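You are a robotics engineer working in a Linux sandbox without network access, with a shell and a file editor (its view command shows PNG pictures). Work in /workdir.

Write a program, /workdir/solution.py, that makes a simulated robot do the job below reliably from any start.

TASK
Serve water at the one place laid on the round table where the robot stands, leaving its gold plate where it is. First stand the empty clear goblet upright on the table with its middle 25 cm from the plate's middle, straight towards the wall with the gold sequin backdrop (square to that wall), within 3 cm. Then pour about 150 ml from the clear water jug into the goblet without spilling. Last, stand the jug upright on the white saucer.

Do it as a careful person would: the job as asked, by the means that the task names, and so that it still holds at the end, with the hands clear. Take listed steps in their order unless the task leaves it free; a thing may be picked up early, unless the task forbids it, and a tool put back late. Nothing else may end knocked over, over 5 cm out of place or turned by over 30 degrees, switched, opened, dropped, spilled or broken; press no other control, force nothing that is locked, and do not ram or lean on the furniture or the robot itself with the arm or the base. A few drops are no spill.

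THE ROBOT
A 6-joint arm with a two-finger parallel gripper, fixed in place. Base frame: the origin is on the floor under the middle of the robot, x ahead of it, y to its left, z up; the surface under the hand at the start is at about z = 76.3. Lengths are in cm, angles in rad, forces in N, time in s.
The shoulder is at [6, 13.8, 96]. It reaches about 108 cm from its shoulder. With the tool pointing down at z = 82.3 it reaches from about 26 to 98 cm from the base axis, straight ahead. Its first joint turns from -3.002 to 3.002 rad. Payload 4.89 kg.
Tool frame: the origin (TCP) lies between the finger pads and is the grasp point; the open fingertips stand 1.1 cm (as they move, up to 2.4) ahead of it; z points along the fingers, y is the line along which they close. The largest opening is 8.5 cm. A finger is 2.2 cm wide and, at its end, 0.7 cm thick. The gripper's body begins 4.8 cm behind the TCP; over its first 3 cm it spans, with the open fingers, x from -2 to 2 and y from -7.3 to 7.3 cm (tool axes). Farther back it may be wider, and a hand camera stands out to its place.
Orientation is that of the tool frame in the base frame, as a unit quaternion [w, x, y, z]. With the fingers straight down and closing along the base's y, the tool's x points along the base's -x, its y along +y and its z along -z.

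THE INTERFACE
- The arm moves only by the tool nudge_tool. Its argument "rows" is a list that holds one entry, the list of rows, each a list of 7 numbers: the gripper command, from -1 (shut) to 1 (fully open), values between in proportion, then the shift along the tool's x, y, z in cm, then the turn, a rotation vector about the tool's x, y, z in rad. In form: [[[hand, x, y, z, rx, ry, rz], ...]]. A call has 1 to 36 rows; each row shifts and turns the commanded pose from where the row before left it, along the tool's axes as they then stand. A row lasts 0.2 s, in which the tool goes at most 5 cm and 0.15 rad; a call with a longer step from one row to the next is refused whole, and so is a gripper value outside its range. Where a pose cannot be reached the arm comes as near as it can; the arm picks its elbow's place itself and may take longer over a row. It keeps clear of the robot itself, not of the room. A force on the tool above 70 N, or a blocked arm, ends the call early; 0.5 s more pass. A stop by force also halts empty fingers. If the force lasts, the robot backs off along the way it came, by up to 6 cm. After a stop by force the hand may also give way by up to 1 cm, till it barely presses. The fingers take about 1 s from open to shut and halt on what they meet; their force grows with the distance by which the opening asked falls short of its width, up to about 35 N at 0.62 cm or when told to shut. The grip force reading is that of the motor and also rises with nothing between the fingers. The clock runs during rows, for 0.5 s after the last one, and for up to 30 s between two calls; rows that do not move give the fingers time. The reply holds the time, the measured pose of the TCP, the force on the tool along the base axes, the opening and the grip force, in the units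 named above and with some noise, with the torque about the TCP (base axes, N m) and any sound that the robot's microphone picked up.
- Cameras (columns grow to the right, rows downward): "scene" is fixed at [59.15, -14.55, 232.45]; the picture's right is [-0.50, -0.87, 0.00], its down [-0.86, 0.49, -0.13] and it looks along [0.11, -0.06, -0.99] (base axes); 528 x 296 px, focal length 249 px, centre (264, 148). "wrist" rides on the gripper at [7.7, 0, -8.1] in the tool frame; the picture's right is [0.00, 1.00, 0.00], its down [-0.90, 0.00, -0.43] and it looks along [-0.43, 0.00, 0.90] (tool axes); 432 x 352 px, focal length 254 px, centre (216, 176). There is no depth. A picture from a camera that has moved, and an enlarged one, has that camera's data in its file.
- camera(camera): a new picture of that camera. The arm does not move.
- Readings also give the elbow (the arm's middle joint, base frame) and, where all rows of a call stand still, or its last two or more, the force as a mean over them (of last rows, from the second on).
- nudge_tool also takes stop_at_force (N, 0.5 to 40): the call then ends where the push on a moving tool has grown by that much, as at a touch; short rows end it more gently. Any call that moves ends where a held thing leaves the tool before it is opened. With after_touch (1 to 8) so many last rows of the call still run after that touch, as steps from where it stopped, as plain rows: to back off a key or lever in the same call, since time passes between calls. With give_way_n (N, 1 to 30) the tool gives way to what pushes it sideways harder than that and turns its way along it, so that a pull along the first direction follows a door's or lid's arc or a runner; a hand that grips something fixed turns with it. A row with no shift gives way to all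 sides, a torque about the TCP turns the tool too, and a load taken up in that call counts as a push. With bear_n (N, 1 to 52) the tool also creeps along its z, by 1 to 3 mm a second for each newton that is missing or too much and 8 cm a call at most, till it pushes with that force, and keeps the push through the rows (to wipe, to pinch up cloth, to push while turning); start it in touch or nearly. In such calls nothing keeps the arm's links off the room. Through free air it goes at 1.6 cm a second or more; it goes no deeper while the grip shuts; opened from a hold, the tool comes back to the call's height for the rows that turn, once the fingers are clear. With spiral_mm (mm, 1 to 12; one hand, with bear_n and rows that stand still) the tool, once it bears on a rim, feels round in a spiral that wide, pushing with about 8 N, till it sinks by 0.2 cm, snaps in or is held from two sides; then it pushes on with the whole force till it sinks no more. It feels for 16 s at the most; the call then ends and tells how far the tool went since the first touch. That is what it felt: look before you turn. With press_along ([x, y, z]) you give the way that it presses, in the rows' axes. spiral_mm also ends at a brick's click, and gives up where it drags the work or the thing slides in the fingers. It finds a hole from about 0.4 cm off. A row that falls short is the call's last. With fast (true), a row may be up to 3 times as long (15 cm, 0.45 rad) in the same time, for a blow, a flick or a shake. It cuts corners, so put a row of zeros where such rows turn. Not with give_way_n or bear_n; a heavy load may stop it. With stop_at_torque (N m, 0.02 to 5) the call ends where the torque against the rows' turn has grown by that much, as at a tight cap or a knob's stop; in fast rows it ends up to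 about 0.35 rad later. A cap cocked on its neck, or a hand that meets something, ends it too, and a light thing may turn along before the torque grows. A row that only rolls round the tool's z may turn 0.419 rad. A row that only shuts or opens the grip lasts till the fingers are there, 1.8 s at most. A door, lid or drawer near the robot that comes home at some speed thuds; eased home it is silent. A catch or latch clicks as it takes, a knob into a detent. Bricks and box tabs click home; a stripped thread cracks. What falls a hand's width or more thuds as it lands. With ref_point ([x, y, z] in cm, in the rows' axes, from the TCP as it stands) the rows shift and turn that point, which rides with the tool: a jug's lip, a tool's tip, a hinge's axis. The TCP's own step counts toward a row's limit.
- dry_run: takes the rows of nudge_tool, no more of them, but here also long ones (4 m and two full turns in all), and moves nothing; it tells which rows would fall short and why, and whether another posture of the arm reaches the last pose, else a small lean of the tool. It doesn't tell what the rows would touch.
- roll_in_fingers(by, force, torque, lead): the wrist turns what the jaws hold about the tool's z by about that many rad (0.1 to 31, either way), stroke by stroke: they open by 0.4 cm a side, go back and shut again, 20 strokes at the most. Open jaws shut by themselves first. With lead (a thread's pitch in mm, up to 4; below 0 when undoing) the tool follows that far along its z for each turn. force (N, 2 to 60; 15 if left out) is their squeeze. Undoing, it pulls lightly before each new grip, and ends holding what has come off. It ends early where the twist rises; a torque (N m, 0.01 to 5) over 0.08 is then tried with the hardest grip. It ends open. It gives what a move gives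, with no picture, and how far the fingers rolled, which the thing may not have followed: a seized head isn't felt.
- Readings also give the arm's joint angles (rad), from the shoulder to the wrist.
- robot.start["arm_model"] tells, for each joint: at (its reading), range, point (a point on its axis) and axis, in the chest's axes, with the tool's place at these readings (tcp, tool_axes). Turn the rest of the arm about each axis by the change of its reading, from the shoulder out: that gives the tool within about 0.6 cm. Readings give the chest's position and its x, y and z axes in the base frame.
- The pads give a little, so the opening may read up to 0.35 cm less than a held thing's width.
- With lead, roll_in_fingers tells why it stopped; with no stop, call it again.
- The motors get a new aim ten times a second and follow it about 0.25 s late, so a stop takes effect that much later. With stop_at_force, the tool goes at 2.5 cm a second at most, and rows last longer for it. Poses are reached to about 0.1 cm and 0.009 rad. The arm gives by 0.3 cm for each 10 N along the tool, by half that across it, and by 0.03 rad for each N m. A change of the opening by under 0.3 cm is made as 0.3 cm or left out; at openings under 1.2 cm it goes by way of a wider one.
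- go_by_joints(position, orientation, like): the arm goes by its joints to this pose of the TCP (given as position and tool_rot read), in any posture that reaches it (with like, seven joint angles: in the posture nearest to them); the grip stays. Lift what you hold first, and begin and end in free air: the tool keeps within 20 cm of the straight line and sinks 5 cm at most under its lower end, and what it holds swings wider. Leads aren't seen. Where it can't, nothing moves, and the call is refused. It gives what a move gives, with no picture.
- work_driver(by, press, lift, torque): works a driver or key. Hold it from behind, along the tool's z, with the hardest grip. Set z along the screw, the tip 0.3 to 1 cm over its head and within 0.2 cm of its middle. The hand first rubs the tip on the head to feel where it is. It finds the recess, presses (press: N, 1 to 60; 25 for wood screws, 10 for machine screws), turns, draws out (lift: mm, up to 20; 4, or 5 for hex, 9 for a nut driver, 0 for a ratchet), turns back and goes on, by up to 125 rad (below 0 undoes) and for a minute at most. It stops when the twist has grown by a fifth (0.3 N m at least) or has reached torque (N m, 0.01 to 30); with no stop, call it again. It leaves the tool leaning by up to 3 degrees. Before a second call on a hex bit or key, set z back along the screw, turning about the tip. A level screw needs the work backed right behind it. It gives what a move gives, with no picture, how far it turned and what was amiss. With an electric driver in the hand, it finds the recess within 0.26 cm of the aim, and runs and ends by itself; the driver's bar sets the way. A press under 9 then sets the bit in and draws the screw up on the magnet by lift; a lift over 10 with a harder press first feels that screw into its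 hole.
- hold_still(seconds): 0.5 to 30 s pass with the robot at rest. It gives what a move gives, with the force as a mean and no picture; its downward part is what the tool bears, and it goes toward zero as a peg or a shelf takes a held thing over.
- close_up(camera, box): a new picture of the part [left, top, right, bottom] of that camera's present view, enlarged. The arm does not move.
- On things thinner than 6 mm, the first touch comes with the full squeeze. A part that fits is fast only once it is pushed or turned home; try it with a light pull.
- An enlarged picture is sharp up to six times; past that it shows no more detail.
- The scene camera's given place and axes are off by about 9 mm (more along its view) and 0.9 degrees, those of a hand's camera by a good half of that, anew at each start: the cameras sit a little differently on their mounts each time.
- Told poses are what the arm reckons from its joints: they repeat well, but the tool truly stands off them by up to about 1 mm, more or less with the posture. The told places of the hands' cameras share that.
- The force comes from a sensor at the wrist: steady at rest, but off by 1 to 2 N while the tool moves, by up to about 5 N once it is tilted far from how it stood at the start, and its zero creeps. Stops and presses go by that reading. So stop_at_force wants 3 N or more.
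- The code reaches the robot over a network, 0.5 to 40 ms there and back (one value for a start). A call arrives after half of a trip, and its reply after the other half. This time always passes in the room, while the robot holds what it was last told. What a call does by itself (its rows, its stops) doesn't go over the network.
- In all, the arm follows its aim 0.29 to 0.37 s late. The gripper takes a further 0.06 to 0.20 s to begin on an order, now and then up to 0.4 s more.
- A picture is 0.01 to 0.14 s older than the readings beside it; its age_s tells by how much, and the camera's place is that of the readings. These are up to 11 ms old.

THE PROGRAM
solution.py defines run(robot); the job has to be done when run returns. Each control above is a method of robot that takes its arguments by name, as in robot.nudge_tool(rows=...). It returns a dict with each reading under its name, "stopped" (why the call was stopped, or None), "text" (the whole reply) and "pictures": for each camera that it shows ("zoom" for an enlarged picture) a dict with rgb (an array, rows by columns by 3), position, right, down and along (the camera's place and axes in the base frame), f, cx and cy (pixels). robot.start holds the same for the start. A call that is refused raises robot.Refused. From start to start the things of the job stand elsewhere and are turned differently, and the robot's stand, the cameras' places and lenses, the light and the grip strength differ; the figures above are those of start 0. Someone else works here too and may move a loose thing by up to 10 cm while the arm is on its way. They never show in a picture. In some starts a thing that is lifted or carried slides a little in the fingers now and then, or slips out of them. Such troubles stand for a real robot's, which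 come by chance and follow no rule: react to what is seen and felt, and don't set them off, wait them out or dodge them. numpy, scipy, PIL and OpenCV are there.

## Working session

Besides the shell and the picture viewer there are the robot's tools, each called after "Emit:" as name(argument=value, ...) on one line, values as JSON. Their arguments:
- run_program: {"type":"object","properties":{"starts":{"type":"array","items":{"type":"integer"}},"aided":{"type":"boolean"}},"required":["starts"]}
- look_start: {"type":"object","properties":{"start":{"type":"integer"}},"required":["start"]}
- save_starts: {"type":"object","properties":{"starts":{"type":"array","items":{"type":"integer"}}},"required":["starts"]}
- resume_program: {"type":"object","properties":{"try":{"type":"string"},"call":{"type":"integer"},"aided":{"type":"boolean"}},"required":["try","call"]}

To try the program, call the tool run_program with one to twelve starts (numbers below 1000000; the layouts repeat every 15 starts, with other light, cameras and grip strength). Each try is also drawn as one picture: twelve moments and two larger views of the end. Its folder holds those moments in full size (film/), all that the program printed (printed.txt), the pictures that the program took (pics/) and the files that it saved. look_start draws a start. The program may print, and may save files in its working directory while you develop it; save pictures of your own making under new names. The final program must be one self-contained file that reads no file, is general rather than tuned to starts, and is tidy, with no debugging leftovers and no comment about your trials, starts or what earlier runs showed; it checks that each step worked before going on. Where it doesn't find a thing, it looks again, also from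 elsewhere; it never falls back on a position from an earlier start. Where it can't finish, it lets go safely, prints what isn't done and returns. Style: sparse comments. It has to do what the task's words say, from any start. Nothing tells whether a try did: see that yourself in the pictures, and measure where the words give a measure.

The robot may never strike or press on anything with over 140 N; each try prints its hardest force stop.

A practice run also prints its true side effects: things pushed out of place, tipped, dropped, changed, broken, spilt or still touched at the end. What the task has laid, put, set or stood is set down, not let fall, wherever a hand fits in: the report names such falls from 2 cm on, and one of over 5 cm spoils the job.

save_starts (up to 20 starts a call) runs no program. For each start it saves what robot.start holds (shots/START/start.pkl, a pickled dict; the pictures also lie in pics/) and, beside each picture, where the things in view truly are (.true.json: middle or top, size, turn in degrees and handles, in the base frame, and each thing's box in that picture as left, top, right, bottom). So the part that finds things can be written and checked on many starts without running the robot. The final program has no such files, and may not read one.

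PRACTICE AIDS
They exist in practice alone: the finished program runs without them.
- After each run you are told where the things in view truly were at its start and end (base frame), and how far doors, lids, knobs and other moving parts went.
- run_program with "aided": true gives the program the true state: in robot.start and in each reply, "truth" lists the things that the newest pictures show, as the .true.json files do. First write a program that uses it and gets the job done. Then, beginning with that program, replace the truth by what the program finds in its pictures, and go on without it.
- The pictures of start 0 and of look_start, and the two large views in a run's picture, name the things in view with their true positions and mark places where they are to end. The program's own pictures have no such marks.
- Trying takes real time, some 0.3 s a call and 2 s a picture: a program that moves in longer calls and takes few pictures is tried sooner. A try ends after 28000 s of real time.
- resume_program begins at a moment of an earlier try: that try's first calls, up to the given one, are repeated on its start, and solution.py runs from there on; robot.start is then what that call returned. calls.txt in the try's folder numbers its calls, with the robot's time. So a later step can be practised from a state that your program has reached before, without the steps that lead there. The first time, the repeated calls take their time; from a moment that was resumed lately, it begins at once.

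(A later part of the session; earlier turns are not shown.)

View /workdir/pics/m.png

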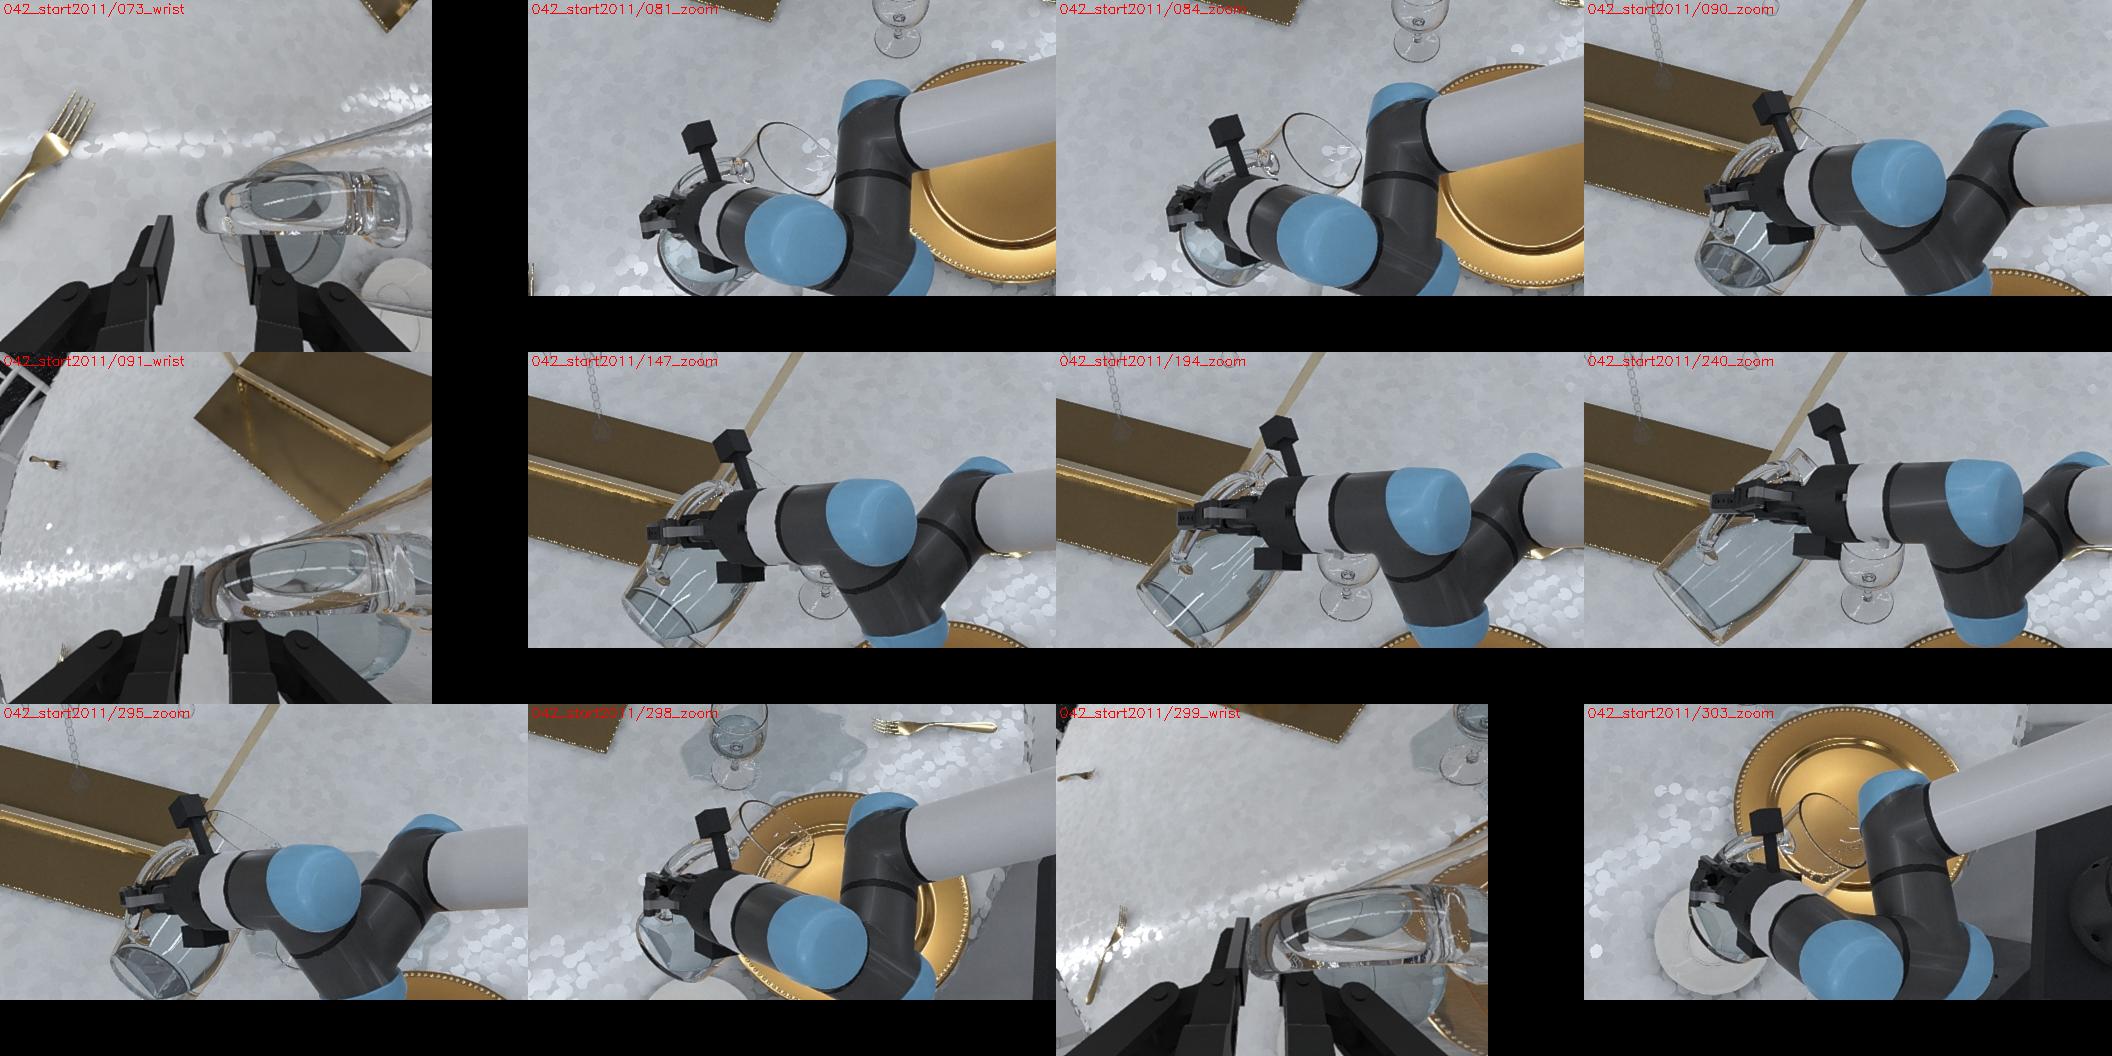

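```bash
cd /workdir && cat src/j_job.py
```

```text
# ---------------------------------------------------------------- the job

CLOSE_LOOKS = {"plate": (2, 48), "saucer": (2, 30), "goblet": (9, 28), "jug": (19, 28)}  # height, distance
ENOUGH = 0.85 * SERVING


class Waiter:
    def __init__(self, robot):
        self.arm, self.eyes = Arm(robot), Eyes(robot)
        self.things = self.eyes.things
        self.camera = compose(inverse(self.arm.pose), self.eyes.first["wrist"].told)
        self.wall = None
        self.hold = None
        self.served = 0.0
        self.doubted = []
        self.goblet_placed = False

    # ---- looking

    def look_out(self, azimuth, pitch, height):
        """Takes a picture facing away from the robot."""
        places = [over(SHOULDER[:2] + out * heading(azimuth + aside), height)
                  for aside in (0, 0.15, 0.3, 0.5) for out in (45, 52)]
        postures = [joints_for((place, pointing(azimuth, pitch)), -1) for place in places]
        posture = max(postures, key=lambda q: min(clearance(q, self.things), 5))
        if clearance(posture, self.things) > 0:
            self.arm.travel(posture, self.things)
        return self.eyes.picture()

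    def find_stand(self):
        views = chain([self.eyes.first["scene"]], (self.look_out(turn, 0.5, 42) for turn in (0, -0.7, -1.3, 0.7, 1.4)))
        for view in views:
            match, place = match_stand([view], [0, 0], 150, 1.5, np.arange(0, np.pi, 0.06))
            if match > 0.27:
                self.things["stand"] = place
                return
        raise Trouble("the middle of the table was not found")

    def find_wall(self, ahead):
        for turn in (0.4, 0, 0.9, -0.5, 1.6, 2.4):
            self.wall = match_backdrop(self.look_out(ahead + turn, -0.35, 55))
            if self.wall is not None:
                return
        raise Trouble("the gold backdrop was not found")

    def survey(self, names):
        if "stand" not in self.things:
            self.find_stand()
        stand = self.things["stand"]
        ahead = bearing(stand[:2] - SHOULDER[:2])
        views = [self.look_out(ahead + turn, 0.65, 42) for turn in (0.65, 0)]
        self.eyes.refit_stand(8, 0.16)
        self.find_wall(ahead)
        middle = np.array([*(SHOULDER[:2] + 0.62 * apart(stand, SHOULDER) * heading(ahead + 0.33)), 0, 0])
        views.append(self.eyes.enlarged(over(middle, 5), 40))
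        missing = list(names)
        for turn in (0.3, 1.0, -0.3, None):
            for name in list(missing):
                if self.eyes.find(name, views, middle, 50, witnesses=1 if name == "plate" else 2):
                    missing.remove(name)
                    self.eyes.calibrate(1.6)
            if not missing:
                return
            if turn is not None:
                views.append(self.look_out(ahead + turn, 0.8, 36))
        raise Trouble("not found: " + ", ".join(missing))

    def looks_at(self, target, distance, pitches=(0.5, 0.8, 1.1)):
        """Yields the wrist camera's pictures of the target from different sides, the nearest first."""
        options = []
        for azimuth in bearing(target - SHOULDER) + np.arange(-2.8, 3.3, 0.4):
            for pitch in pitches:
                axes = pointing(azimuth, pitch)
                pose = target - axes @ apply(self.camera, distance * np.array([0, -0.17, 0.985])), axes
                options += [(-norm((q - self.arm.joints) / JOINT_STEP), azimuth, q)
                            for q in (joints_for(pose, 1), joints_for(pose, -1)) if clearance(q, self.things) > 4]
        while options:
            _, taken, posture = best_first(options)[0]
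            options = [option for option in options if abs(option[1] - taken) > 0.5]
            if self.attempt(self.arm.travel, posture, self.things):
                yield self.eyes.picture()

    def inspect(self, name):
        """Finds a thing from close by, near where it was."""
        if name == "saucer" and self.jug_parked():
            return self.things[name]
        height, distance = CLOSE_LOOKS[name]
        for searched in (False, True):
            target = over(self.things[name], height)
            for view in islice(self.looks_at(target, distance), 3):
                if self.eyes.find(name, [view, self.eyes.enlarged(target, 20)], self.things[name], 13):
                    self.eyes.calibrate(0.8)
                    self.eyes.refit_stand(2.5, 0.05)
                    return self.things[name]
            if not searched:
                self.survey([name])
        raise Trouble(f"the {name} is not to be seen")

    def in_sight(self, name, state, camera):
        """Whether a camera would see a thing past the arm, with the load in that state."""
        joints, view = self.hold.joints(state), self.eyes.first[camera]
        eye = compose(self.hold.tool(state), self.camera) if camera == "wrist" else view.told
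        points = apply(standing(self.things[name]), outline_points(name)[::6])
        if joints is None or not view.shows(apply(compose(view.told, inverse(eye)), points)).all():
            return False
        balls = arm_balls(joints, self.hold.load())[0]
        balls = balls[norm(balls[:, :3] - eye[0]) > 6]
        return np.mean([np.all(segment_gap(balls[:, :3], eye[0], point) > balls[:, 3]) for point in points]) > 0.85

    def seen_in_place(self, name):
        """Whether a thing shows where it is noted. Raises Trouble if it shows elsewhere."""
        known = self.things[name]
        views = self.eyes.both(over(known, CLOSE_LOOKS[name][0]), 18)
        seen = self.eyes.confirms(name, views) or self.eyes.find(name, views, known, 13)
        if apart(known, self.things[name]) > 0.6:
            raise Trouble(f"the {name} has been moved")
        return seen

    def doubt_place(self, name):
        """Raises Trouble, for a closer look, the first time that a thing can't be made out in its place."""
        if all(apart(self.things[name], place) > 1 for place in self.doubted):
            self.doubted.append(self.things[name])
            raise Trouble(f"the {name} is not to be seen in its place")

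    def jug_parked(self):
        return not self.hold and "jug" in self.things and self.things["jug"][3] > 0

    def water_in_goblet(self):
        """The volume that two looks at the goblet agree on, or None."""
        volumes = []
        for view in islice(self.looks_at(over(self.things["goblet"], 10), 22, (0.2, 0.3, 0.4)), 4):
            volume = goblet_volume(view, self.things["goblet"])
            if volume is not None:
                for other in volumes:
                    if abs(other - volume) < 15:
                        return (volume + other) / 2
                volumes.append(volume)
        return None

    # ---- handling

    def take(self, hold, place):
        arm, name = self.arm, hold.NAME
        tool = compose(standing(place), hold.grip)
        arm.opening = hold.OPENING
        arm.travel(joints_for(backed_off(tool, hold.APPROACH), hold.flip), self.things)
        try:
            for distance in (hold.APPROACH / 2, 0):
                if not self.seen_in_place(name) and distance:
                    self.doubt_place(name)
                if arm.line(backed_off(tool, distance), 0.4, stop_at_force=4) and norm(arm.aim[0] - tool[0]) > 0.6:
                    raise Trouble(f"the hand met something on its way to the {name}")
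        except Trouble:
            arm.line(backed_off(tool, hold.APPROACH), 1.2)
            raise
        self.hold = hold
        arm.grip(0)
        self.check_grip()
        hold.width = arm.width
        self.carry(hold.rising(place), 1.0)

    def holding(self):
        return self.hold.WIDTHS[0] < self.arm.width < self.hold.WIDTHS[1]

    def check_grip(self):
        if not self.holding():
            raise Trouble(f"the {self.hold.NAME} is not in the hand")

    def check_slide(self):
        if self.hold.slide() > 1.4 or abs(self.arm.width - self.hold.width) > 0.25:
            raise Trouble(f"the {self.hold.NAME} has slid in the fingers")

    def watch_load(self):
        """Checks the grip, and updates how the jug sits in it."""
        arm, hold = self.arm, self.hold
        arm.rest()
        self.check_grip()
        seen = self.eyes.held_pose("jug", arm.pose, hold.grip) if hold.NAME == "jug" else None
        if seen is not None:
            hold.grip, hold.width = compose(inverse(seen), arm.pose), arm.width

    def load_state(self):
        return self.hold.state(self.hold.held(self.arm.aim))

    def follow(self, states, speed):
        self.arm.trace([self.arm.aim] + [self.hold.tool(state) for state in along(states, Hold.STEP)], speed)

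    def carry(self, way, speed=1.5):
        if way is None:
            raise Trouble(f"there is no free way for the {self.hold.NAME}")
        if len(way) > 1:
            self.follow(way, speed)
            self.watch_load()

    def bring(self, way_from, name):
        """Carries the load to a thing, making sure of the thing's place as late as can be."""
        start = self.load_state()
        way = [start, *along(way_from(start) or [], Hold.STEP)]
        clear = [i for i, state in enumerate(way) if self.in_sight(name, state, "scene")]
        self.carry(way[:max(clear, default=0) + 1])
        missed = False
        for camera in ("scene", "wrist"):
            if self.clear_view(name, camera):
                if self.seen_in_place(name):
                    break
                missed |= self.eyes.has_shown(camera, name)
        else:
            if missed:
                self.doubt_place(name)
        self.carry(way_from(self.load_state()))
        self.seen_in_place(name)

    def clear_view(self, name, camera):
        """Moves the load until the camera has a thing in sight. Returns whether that could be done."""
        start, shifts = self.load_state(), range(-24, 25, 8)
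        if self.in_sight(name, start, camera):
            return True
        changes = np.array(list(product(shifts, shifts, (0, 8), np.arange(-2.4, 2.5, 0.3), [0])))
        states = start + changes[np.argsort(norm(changes / Hold.STEP))]
        good = (s for s in states if self.in_sight(name, s, camera) and self.hold.gap(s, self.things) > 3)
        way = first_found(self.hold.way(start, state, self.things) for state in islice(good, 5))
        if way:
            self.carry(way)
        return bool(way)

    def set_down(self, place):
        """Stands the load on the place that it hangs over."""
        arm, hold = self.arm, self.hold
        place = turned(place, self.load_state()[3])
        if hold.NAME == "jug":
            self.follow([self.load_state()] + hold.rising(place + [0, 0, 0, 0.2])[::-1], 0.7)
            arm.rest()
        if not arm.shift(-4 * UP, 0.12, stop_at_force=3.5):
            raise Trouble(f"the {hold.NAME} did not come to stand")
        self.eyes.put(hold.NAME, place)
        self.let_go()

    def let_go(self):
        hold, self.hold = self.hold, None
        self.arm.grip(hold.OPENING)
        self.arm.line(backed_off(self.arm.aim, hold.APPROACH), 1.2)

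    def free_hand(self):
        """Stands whatever the hand holds on the nearest free spot."""
        if not self.hold:
            return
        self.arm.rest()
        if not self.holding():
            self.let_go()
            return
        start = self.load_state()
        if start[4] > READY_TILT:
            self.follow([start, np.array([*start[:2], start[2] + 2, start[3], READY_TILT])], 2)
        self.watch_load()
        start, below = self.load_state(), self.hold.held(self.arm.pose)[0]
        spots = level_grid(below, 40, 4, 0).reshape(-1, 3)
        jug, goblet, saucer, middle = (over(self.things[name]) for name in ("jug", "goblet", "saucer", "stand"))
        among = np.minimum(segment_gap(spots, jug, goblet), segment_gap(spots, saucer, goblet)) < 10
        spots = sorted(spots[among & (norm(spots - middle) < TABLE_RADIUS - 15)], key=lambda spot: apart(spot, below))
        places = [np.array([*spot[:2], 0, 0]) for spot in spots] + [self.things[self.hold.NAME]]
        for least_room, place in product((2.5, 1.2, 0.2), places):
            way = self.hold.way_to_stand(start, place, self.things, least_room)
            if way:
                self.carry(way)
                self.set_down(place)
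                return
        raise Trouble(f"there is no free spot for the {self.hold.NAME}")

    def pour(self):
        """Tilts the jug step by step, weighing it in between."""
        def tilt():
            return self.load_state()[4]

        def tilt_by(angle, speed):
            if tilt() + angle > FULL_TILT:
                raise Trouble("the jug gives no more water")
            before = arm.pose[1]
            self.follow([self.load_state(), pouring_state(self.things["goblet"], yaw, tilt() + angle)], speed)
            flow.tilted(arm.reply["time"], -rotvec(arm.pose[1] @ before.T) @ rz(yaw)[:, 1])

        arm, yaw, wanted = self.arm, self.load_state()[3], SERVING - self.served
        flow = Flow(arm.reply["time"])
        watched, rests = tilt(), 0
        try:
            while flow.poured() + 0.3 * flow.pending() < wanted:
                missing, flowing = wanted + 10 - flow.poured() - flow.pending(), flow.poured() > 4
                if rests >= (8 if flowing else 7) and missing > 6:
                    if not flowing and tilt() > watched + 0.13:
                        self.watch_load()
                        watched = tilt()
                    self.check_slide()
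                    tilt_by(min(missing / ML_PER_RAD, 0.03), 1)
                    rests = 0
                force = arm.rest()
                flow.weighed(arm.reply["time"], force)
                rests += 1
                self.check_grip()
            tilt_by(-0.12, 2)
        finally:
            self.served += flow.poured()
        arm.rest(2)
        tilt_by(READY_TILT - tilt(), 1)
        self.watch_load()

    # ---- the steps

    def place_goblet(self):
        plate = self.inspect("plate")
        goal = np.array([*(plate[:2] + GOBLET_FROM_PLATE * heading(self.wall)), 0, 0])
        for tolerance in (2.6, 2.6) if self.served > 20 else (1.5, 1.5, 2.0, 2.3):
            self.goblet_placed = apart(self.inspect("goblet"), goal) < tolerance
            if self.goblet_placed:
                return
            self.take(*plan_moving("goblet", goal, self.things))
            self.carry(self.hold.way_to_stand(self.load_state(), goal, self.things))
            self.set_down(goal)
        raise Trouble("the goblet does not stay where it is put")

    def turn_jug(self):
        hold, way, place = plan_turning(self.things)
        self.take(hold, self.things["jug"])
        self.carry(way)
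        self.set_down(place)

    def fill_goblet(self):
        def way_from(start):
            options = best_first(pouring_options(hold, start, self.things))[:8]
            return first_found(hold.way(start, goal, self.things) for _, goal in options)

        self.inspect("saucer")
        for _ in range(3):
            jug = self.inspect("jug")
            hold = plan_pouring(self.things)
            if hold:
                break
            self.turn_jug()
        else:
            raise Trouble("there is no way to pour from the jug")
        self.take(hold, jug)
        self.check_slide()
        self.bring(way_from, "goblet")
        self.pour()

    def park_jug(self):
        for _ in range(3):
            if not self.hold:
                goal = seat(self.things["saucer"])
                if apart(self.inspect("jug"), goal) < 2:
                    return
                self.take(*plan_moving("jug", seat(self.inspect("saucer")), self.things))
            goal = seat(self.things["saucer"])
            self.bring(lambda start: self.hold.way_to_stand(start, goal, self.things), "saucer")
            self.set_down(goal)
        raise Trouble("the jug does not stay where it is put")

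    def work(self):
        if self.wall is None or any(name not in self.things for name in OUTLINES):
            self.survey(OUTLINES)
        if self.served < ENOUGH:
            self.place_goblet()
            self.fill_goblet()
        self.park_jug()
        self.place_goblet()
        self.served = self.water_in_goblet() or self.served
        if self.served < ENOUGH:
            raise Trouble("there is too little water in the goblet")

    def attempt(self, action, *arguments):
        try:
            action(*arguments)
        except (Trouble, self.arm.robot.Refused) as trouble:
            print(f"Trouble: {trouble}")
            return False
        return True

    def serve(self):
        home = self.arm.joints
        for _ in range(8):
            if self.attempt(self.free_hand) and self.attempt(self.work):
                break
        if self.attempt(self.free_hand):
            self.attempt(self.arm.travel, home, self.things)
        steps = {"stand the goblet beyond the plate": self.goblet_placed, "pour the water": self.served >= ENOUGH,
                 "stand the jug on the saucer": self.jug_parked()}
        print(f"About {self.served:.0f} ml served.", *(f"Not done: {step}." for step in steps if not steps[step]))


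def run(robot):
    Waiter(robot).serve()
```

```bash
cd /workdir && cat src/b_things.py src/h_eyes.py src/g_fit.py src/dev.py
```

```text
# ---------------------------------------------------------------- the things' shapes
# Each in its own frame, with the origin under its middle. The jug's x points to its handle.

SAUCER_SEAT = 1.2
GOBLET_HEIGHT, BOWL_WIDEST = 14.8, 10.8
JUG_HEIGHT = 21.0
JUG_LIP, JUG_TOE = np.array([-6.35, 0.0, 20.9]), np.array([-5.3, 0.0, 0.0])
HANDLE_GRIP, HANDLE_SLOPE = np.array([9.9, 0.0, 11.0]), 0.33
HANDLE_LINE = np.array([[4.7, 0, 17.8], [6.8, 0, 18.7], [9.0, 0, 17.7], [10.1, 0, 15.7], [10.3, 0, 13.6],
                        [9.9, 0, 11.0], [9.0, 0, 8.4], [7.8, 0, 6.3], [6.2, 0, 5.3]])
JUG_BALLS = np.vstack(
    [np.column_stack([ring(r - 2, z, 10), np.full(10, 2.2)])
     for r, z in ((5.1, 1.8), (6.0, 5), (5.8, 8.5), (5.4, 12), (4.9, 16), (5.0, 19.4))]
    + [np.column_stack([HANDLE_LINE, np.full(len(HANDLE_LINE), 1.4)]), [[-5.6, 0, 20.4, 0.9]]])
GOBLET_BALLS = np.array([[0, 0, 1, 3.3], [0, 0, 5.3, 3.3], [0, 0, 10, 4.2], [0, 0, 13, 4.3]])
FRAME_CORNERS = np.array([[-16, 0, 113], [-37.3, 0, 58], [-14.7, 0, 1], [14.7, 0, 1], [37.3, 0, 58], [16, 0, 113]])
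BULK = {"plate": [(16.7, 0, 1.8)], "saucer": [(7.5, 0, 2.0)], "goblet": [(4.0, 0, GOBLET_HEIGHT)],
        "jug": [(6.0, 0, JUG_HEIGHT + 1)], "stand": [(19, 0, 0.6), (19, 23, 45), (27, 44, 70)]}


def seat(saucer):
    return np.array([*saucer[:3], SAUCER_SEAT])


# ---------------------------------------------------------------- keeping track of the things

MOUNT_DOUBT = {"wrist": [0.5] * 3 + [0.007] * 3, "scene": [0.6, 0.6, 1.0] + [0.012] * 3}
SURE_SUPPORT = {"plate": 0.5, "saucer": 0.65, "goblet": 0.5, "jug": 0.62}


class Eyes:
    """Finds the things, and learns from them how the two cameras sit on their mounts."""

    def __init__(self, robot):
        self.robot = robot
        self.mounts = {camera: np.zeros(6) for camera in MOUNT_DOUBT}
        self.error = {"wrist": 1.6, "scene": 9.0}
        self.first = {camera: View(robot.start["pictures"][camera], camera, self.mounts) for camera in MOUNT_DOUBT}
        self.things = {}
        self.records = []
        self.stand_views = []

    def picture(self, camera="wrist"):
        view = View(self.robot.camera(camera=camera)["pictures"][camera], camera, self.mounts)
        if "stand" in self.things and view.shows(over(self.things["stand"])):
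            self.stand_views.append(view)
        return view

    def enlarged(self, target, radius):
        """The scene camera's picture of a ball round the target."""
        scene = self.first["scene"]
        half = scene.size * min(1.15 * radius * scene.scale(target) / scene.size[1], 0.5)
        middle = np.clip(scene.project(target), half, scene.size - half)
        box = [float(edge) for edge in (*(middle - half), *(middle + half))]
        return View(self.robot.close_up(camera="scene", box=box)["pictures"]["zoom"], "scene", self.mounts)

    def both(self, target, radius):
        return [self.picture(), self.enlarged(target, radius)]

    def refit_stand(self, reach, turn):
        stand = self.things["stand"]
        if self.stand_views:
            yaws = stand[2] + np.linspace(-turn, turn, 13)
            match, place = match_stand(self.stand_views, stand, reach, reach / 12, yaws)
            if match > 0.3:
                self.things["stand"] = place

    def confirms(self, name, views):
        """Whether a view shows the thing where it is noted, if only in part."""
        known = self.things[name]
        points = apply(standing(known), outline_points(name))
        for view in views:
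            framed = view.shows(points).mean()
            if framed > 0.3:
                place, support, _ = sight(view, name, known)
                if support > SURE_SUPPORT[name] * framed and apart(place, known) < 0.6:
                    return True
        return False

    def held_pose(self, name, tool, grip):
        """The pose of a thing that may have turned or slid a little in the fingers, or None if it isn't seen."""
        def pose_of(values):
            return compose(compose(tool, (values[:3], rotation(values[3:]))), inverse(grip))

        values, doubt = np.zeros(6), np.array([0.4, 0.2, 0.9, 0.07, 0.1, 0.07])
        expected = apply(pose_of(values), outline_points(name))
        view = self.enlarged(expected.mean(axis=0), 14)
        for spread in (1, 0.3, 0.1):
            guesses = values + spread * doubt * RANDOM.normal(size=(1500, 6))
            darkness = line_darkness(view, name, map(pose_of, guesses))
            values = guesses[np.argmax(darkness * np.exp(-0.01 * norm(guesses / doubt) ** 2))]
        values, support, _ = fit_outlines(view, name, pose_of, np.zeros(6), 0.4 * doubt, 2.0, guess=values)
        surprise = norm(apply(pose_of(values), outline_points(name)) - expected).max()
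        return pose_of(values) if support > SURE_SUPPORT[name] * (0.8 + 0.13 * surprise) else None

    def find(self, name, views, near, reach, witnesses=1):
        """Looks for a thing within reach of a place. Notes its place if enough of the views show it."""
        step = 0.4 if name == "plate" else 0.2
        grid = level_grid(near, reach, step, 0)[..., :2]
        matches = [votes(view, name, near, reach, step) for view in views]
        errors = [self.error[view.camera] for view in views]
        total = sum(0.2 * match + cv2.dilate(match, np.ones((2 * int(error / step) + 1,) * 2))
                    for match, error in zip(matches, errors))
        candidates = []
        for peak in peaks(total, 3, int(3 / step)):
            seen = []
            for view, match, error in zip(views, matches, errors):
                spot = grid[next(peaks(match - (norm(grid - grid[peak]) > 1.5 * error), 1, 1))]
                place, support, sighting = sight(view, name, np.array([*spot, 0, near[3]]))
                if support > 0.8 * SURE_SUPPORT[name] and apart(place, spot) < 1.5:
                    seen.append((support, place, sighting))
            candidates.append(seen)
        seen = max(candidates, key=lambda seen: sum(entry[0] for entry in seen))
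        if len(seen) < witnesses or max(entry[0] for entry in seen) < SURE_SUPPORT[name]:
            return False
        place = max(seen, key=lambda entry: entry[0] / self.error[entry[2].view.camera])[1]
        self.note(name, place, [s for _, p, s in seen if abs(wrap(p[2] - place[2])) < 0.12])
        return True

    def note(self, name, place, sightings):
        def misfit(x):
            pose = standing(place + [*x * freedom(name), 0])
            return np.concatenate([s.misfit(pose) / self.error[s.view.camera] for s in sightings] + [x])

        place = self.things[name] = place + [*least_squares(misfit, np.zeros(3)).x * freedom(name), 0]
        error = min(self.error[sighting.view.camera] for sighting in sightings)
        latest = self.latest(name)
        if latest and apart(latest[1], place) < error and abs(wrap(latest[1][2] - place[2])) < 0.05:
            latest[2].extend(sightings)
        else:
            self.put(name, place, sightings)

    def latest(self, name):
        return first_found(record for record in reversed(self.records) if record[0] == name)

    def has_shown(self, camera, name):
        return any(sighting.view.camera == camera for sighting in self.latest(name)[2])

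    def put(self, name, place, sightings=()):
        self.things[name] = place
        self.records.append((name, place, list(sightings)))

    def calibrate(self, error):
        """Fits both mounts and the things' places to all sightings so far."""
        def settle(x):
            for values, new in zip(unknowns, np.split(start + x * doubt, cuts)):
                values[:] = new

        def misfit(x):
            settle(x)
            prior = np.concatenate([start[:12] / doubt[:12] + x[:12], 0.1 * x[12:]])
            return np.concatenate([0.4 * s.misfit(standing(place), most) for _, place, sightings in self.records
                                   for s in sightings] + [prior])

        unknowns = [*self.mounts.values()] + [place[:3] for _, place, _ in self.records]
        cuts = np.cumsum([len(values) for values in unknowns])
        doubt = np.concatenate([*MOUNT_DOUBT.values()] + [freedom(name) for name, _, _ in self.records])
        for most in (200, 2):
            start = np.concatenate(unknowns)
            settle(least_squares(misfit, np.zeros(len(start)), ftol=1e-4, max_nfev=25).x)
        self.things.update({name: place for name, place, _ in self.records})
        self.error.update({s.view.camera: error for _, _, sightings in self.records for s in sightings})


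class Sighting:
    """Where a view shows the outlines of a thing that is within reach (cm) of a pose."""

    def __init__(self, view, name, pose, reach):
        self.view = view
        self.count = len(outline_points(name))
        parts = [self.follow(outline, apply(pose, outline.curve), reach) for outline in OUTLINES[name]]
        self.points, self.pixels, self.normals, self.slack = map(np.concatenate, zip(*parts))

    def follow(self, outline, points, reach):
        scale = self.view.scale(points.mean(axis=0))
        pixels = self.view.project(points)
        normals = across(pixels)
        width, limit = max(1.0, 0.1 * scale), max(reach * scale, 2.5)
        offsets = np.arange(-limit - 3 * width, limit + 3 * width, width / 4)
        spots = pixels[:, None] + offsets[:, None] * normals[:, None]
        along = width * (normals[:, ::-1] * [1, -1])[:, None]
        layer = layer_for(self.view, outline.kind, scale)
        profile = np.mean([pick(layer, spots + t * along) for t in (-1.5, 0, 1.5)], axis=0)
        order = 2 if outline.kind == "line" else 1
        strength = np.nan_to_num(-4 ** order * gaussian_filter1d(profile, 4, order=order))
        strength *= np.clip(1 - 0.4 * (offsets / limit) ** 2, 0, 1)
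        best = offsets[strength.argmax(axis=1)]
        clear = (strength.max(axis=1) > 0.15 * outline.contrast) & (np.abs(best) < limit)
        slack = np.full(len(points), max(0.5, outline.slack * scale))
        return [part[clear] for part in (outline.curve, pixels + best[:, None] * normals, normals, slack)]

    def misfit(self, pose, most=2):
        """How far each point is seen from where the pose puts it, levelling off for strays."""
        off = np.sum((self.view.project(apply(pose, self.points)) - self.pixels) * self.normals, axis=1) / self.slack
        return off / np.hypot(1, off / most)

    def support(self, pose):
        """The share of the outlines that is seen where the pose puts it."""
        return np.sum(np.abs(self.misfit(pose)) < 1) / self.count


def fit_outlines(view, name, pose_of, start, doubt, distance_doubt, guess):
    """Adjusts the values from which pose_of makes a thing's pose, until its outlines fit the view.

    Returns the values, their support and the sighting.
    """
    def seen_pose(x):  # the last unknown takes up an error in the camera's distance
        place, axes = pose_of(start + x[:-1] * doubt)
        return place + x[-1] * distance_doubt * ray / norm(ray), axes

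    def misfit(x):
        return np.concatenate([sighting.misfit(seen_pose(x)), x])

    ray = apply(pose_of(start), OUTLINES[name][0].curve[0, 2] * UP) - view.pose()[0]
    change = np.append((guess - start) / (doubt + 1e-9), 0)
    for reach in (0.8, 0.5, 0.5):
        sighting = Sighting(view, name, seen_pose(change), reach)
        change = least_squares(misfit, change, ftol=1e-4).x
    return start + change[:-1] * doubt, sighting.support(seen_pose(change)), sighting


def outline_points(name):
    return np.vstack([outline.curve for outline in OUTLINES[name]])


def line_darkness(view, name, poses):
    """For each pose of a glass thing, how dark a line the view shows along its outlines."""
    spots = np.array([apply(pose, outline_points(name)) for pose in poses])
    scale = view.scale(spots[0, 0])
    layer = cv2.GaussianBlur(np.minimum(layer_for(view, "line", scale), 0.6), (0, 0), 0.2 * scale)
    return np.nan_to_num(view.sample(layer, spots)).mean(axis=1)


def freedom(name):
    """The scales on which a thing's x, y and yaw are fitted; round things have no yaw."""
    return np.array([1, 1, 0.2 * (name == "jug")])


def sight(view, name, place):
    """Fits a standing thing to one view. Returns its place, the support and the sighting."""
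    def pose_of(values):
        return standing([*values, place[3]])

    if name == "jug":
        shifts = level_grid(place, 0.3, 0.3, 0)[..., :2].reshape(-1, 2)
        places = np.array([[*shift, yaw, place[3]] for shift in shifts for yaw in np.arange(-np.pi, np.pi, 0.07)])
        place = places[line_darkness(view, name, map(standing, places)).argmax()]
    values, support, sighting = fit_outlines(view, name, pose_of, place[:3], freedom(name), 0.5, guess=place[:3])
    return np.array([*values, place[3]]), support, sighting


def peaks(match, count, spacing):
    match = match.copy()
    for _ in range(count):
        column, row = cv2.minMaxLoc(match)[3]
        yield row, column
        cv2.circle(match, (column, row), spacing, -9, -1)


import pickle
np.set_printoptions(precision=2,suppress=True,linewidth=200)
import builtins
def print(*a):
    with open('log.txt','a') as f:builtins.print(*a,file=f)
    if str(a[0]).startswith(('Trouble','About')) or 'leant' in str(a):builtins.print(*a)
class Spy:
    """Passes calls on, saves pictures, and keeps the truth for logs only."""
    def __init__(s,robot):
        s.r=robot;s.start=robot.start
        if not all(c in (s.start.get('pictures') or {}) for c in('scene','wrist')):s.start=dict(s.start,pictures={c:robot.camera(camera=c)['pictures'][c] for c in('scene','wrist')})
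        s.Refused=robot.Refused;s.n=0;s.last=None,None;s.T={};s.see(robot.start)
    def see(s,d):
        for t in d.get('truth') or []:
            n={'water jug':'jug'}.get(t['name'],t['name'])
            if n in('jug','goblet','saucer') and 'centre' in t or 'plate' in n:
                old=s.T.get(n);s.T[n]=t
                held=W and W[0].hold and W[0].hold.NAME
                if n==held and 'centre' in t and 'tool_rot' in d:
                    w,x,y,z=d['tool_rot'];R=Rotation.from_quat([x,y,z,w]).as_matrix();c=R.T@(np.array(t['centre'])-d['position'])
                    if s.last[0] is W[0].hold and norm(c-s.last[1])>.3:print('!!SLID',n,c-s.last[1],'call',s.n,'w',d['gripper_width'],'tilt',t['tilt'])
                    s.last=W[0].hold,c
                if old and 'centre' in t and n!=held and norm(np.subtract(old['centre'],t['centre'])[:2])>1: print('!!MOVED',n,old['centre'],old['yaw'],t['centre'],t['yaw'],t['tilt'],'call',s.n)
    def __getattr__(s,name):
        f=getattr(s.r,name)
        def g(**kw):
            d=f(**kw);s.n+=1;s.see(d)
            if name in('camera','close_up'):
                P=list(d['pictures'].values())[0];w=W[0]
                pickle.dump(dict(P,tool=w.arm.pose,truth=dict(s.T),mounts=w.eyes.mounts,things=w.things,grip=w.hold and w.hold.grip,width=w.arm.width),open(f'v{s.n:03d}_{kw["camera"]}_{TAG[-1]}.pkl','wb'))
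            if d.get('stopped'):print('   stop@',s.n,d['stopped'][:200],d['wrist_force'],d['gripper_width'])
            x={k:v for k,v in d.items() if k not in SKIP and k!='taken' and 'times' not in k and 'stopped' not in k}
            if x:print('   extra@',s.n,x)
            return d
        return g
SKIP=('time','position','tool_rot','wrist_force','ft_torque','gripper_width','gripper_force','stopped','text','pictures','joint angles','elbow','chest position','chest axes','truth','arm_model','mean force',"joints allow a turn about the tool's z of")
W=[];TAG=['']
def tplace(n):
    t=W[0].arm.robot.T.get(n)
    if not t or 'centre' not in t:return None
    y=np.radians(t['yaw']);return np.array([*(t['centre'][:2]-2.2*(n=='jug')*heading(y)),y*(n=='jug')])
def perr(n):
    t=tplace(n);p=W[0].things.get(n)
    if t is None or p is None:return p
    return np.array([*(p[:2]-t[:2]),np.degrees(wrap(p[2]-t[2]))*(n=='jug')])
def logged(cls,name,after):
    f=getattr(cls,name)
    def g(self,*a,**k):
        TAG.append(name+'-'+(a[0] if a and isinstance(a[0],str) else W[0].hold.NAME if W and W[0].hold else ''))
        try:r=f(self,*a,**k)
        finally:TAG.pop()
        w=W[0];print(f'[{w.arm.robot.n} t={w.arm.reply["time"]:.0f}]',name,*after(w,r,*a));return r
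    setattr(cls,name,g)
_hh=HandleHold.__init__
def hh(self,side,pitch,roll,flip):
    _hh(self,side,pitch,roll,flip);self.side,self.pitch=(side,round(roll)),round(pitch,1)
HandleHold.__init__=hh
_init=Waiter.__init__
def init(self,robot):
    _init(self,Spy(robot));W.append(self)
Waiter.__init__=init
def load_report(w,r,*a):
    h=w.hold;p=h.held(w.arm.pose);s=h.state(p);s0=h.state(compose(w.arm.pose,inverse(h.planned)));t=w.arm.robot.T.get(h.NAME)
    out=[h.NAME,'w',w.arm.width,'F',w.arm.reply.get('mean force'),'slide',compose(inverse(h.grip),h.planned)[0],np.degrees(wrap((s-s0)[3:])).round(1),'tilt',np.degrees(s[4]).round(1),'roll',np.degrees(p[1][2,1]).round(1)]
    if t and 'centre' in t:out+=['ERR',apply(p,np.array([2.2,0,10.5] if h.NAME=='jug' else [0,0,7.4]))-t['centre'],'tilt',round(np.degrees(np.arccos(p[1][2,2]))),t['tilt'],'yaw',round(np.degrees(wrap(s[3]-np.radians(t['yaw']))))]
    return out
logged(Waiter,'survey',lambda w,r,n:[np.degrees(w.wall).round(1),*[perr(n) for n in OUTLINES]])
logged(Waiter,'inspect',lambda w,r,n:[n,r,'err',perr(n)])
logged(Waiter,'seen_in_place',lambda w,r,n:[n,CONF[-1],r,perr(n)])
logged(Waiter,'clear_view',lambda w,r,n,c:[n,c,r])
logged(Waiter,'turn_jug',lambda w,r:[perr('jug')])
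CONF=[];_cf=Eyes.confirms
def cf(*a):
    CONF.append(_cf(*a));return CONF[-1]
Eyes.confirms=cf
PL=[]
def flowlog(name,k):
    f=getattr(Flow,name)
    def g(s,t,v):
        f(s,t,v);a=W[0].arm
        PL.append([k,t,W[0].hold.state(compose(a.pose,inverse(W[0].hold.planned)))[4],W[0].load_state()[4],*a.reply['mean force' if k else 'wrist_force'],*a.reply['ft_torque'],a.width,s.poured(),s.pending()]);np.save('pour.npy',PL)
    setattr(Flow,name,g)
flowlog('tilted',0);flowlog('weighed',1)
logged(Waiter,'pour',lambda w,r:['served',round(w.served),'max tilt',np.degrees(np.array(PL)[:,3].max()).round(1)])
logged(Waiter,'water_in_goblet',lambda w,r:[r])
logged(Waiter,'free_hand',lambda w,r:[])
_gv=goblet_volume
def goblet_volume(*a):
    r=_gv(*a);print('   volume',r);return r
logged(Waiter,'take',lambda w,r,h,p:[h.NAME,getattr(h,'side',''),getattr(h,'pitch',''),h.flip,w.arm.width])
logged(Waiter,'watch_load',load_report)
logged(Waiter,'follow',lambda w,r,*a:[w.arm.width,w.arm.reply['gripper_force'],w.arm.reply['wrist_force']])
logged(Arm,'swing',lambda w,r,q:[q,w.arm.joints-q,w.arm.pose[0]-tool_pose(q)[0]])
logged(Waiter,'let_go',lambda w,r:[])
_hp=Eyes.held_pose
def hp(*a):
    r=_hp(*a)
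    if r is None:print('   load not seen')
    return r
Eyes.held_pose=hp
def run(robot):
    import traceback
    try:Waiter(robot).serve()
    except Exception:print(traceback.format_exc()[-700:]);builtins.print('CRASHED')
```

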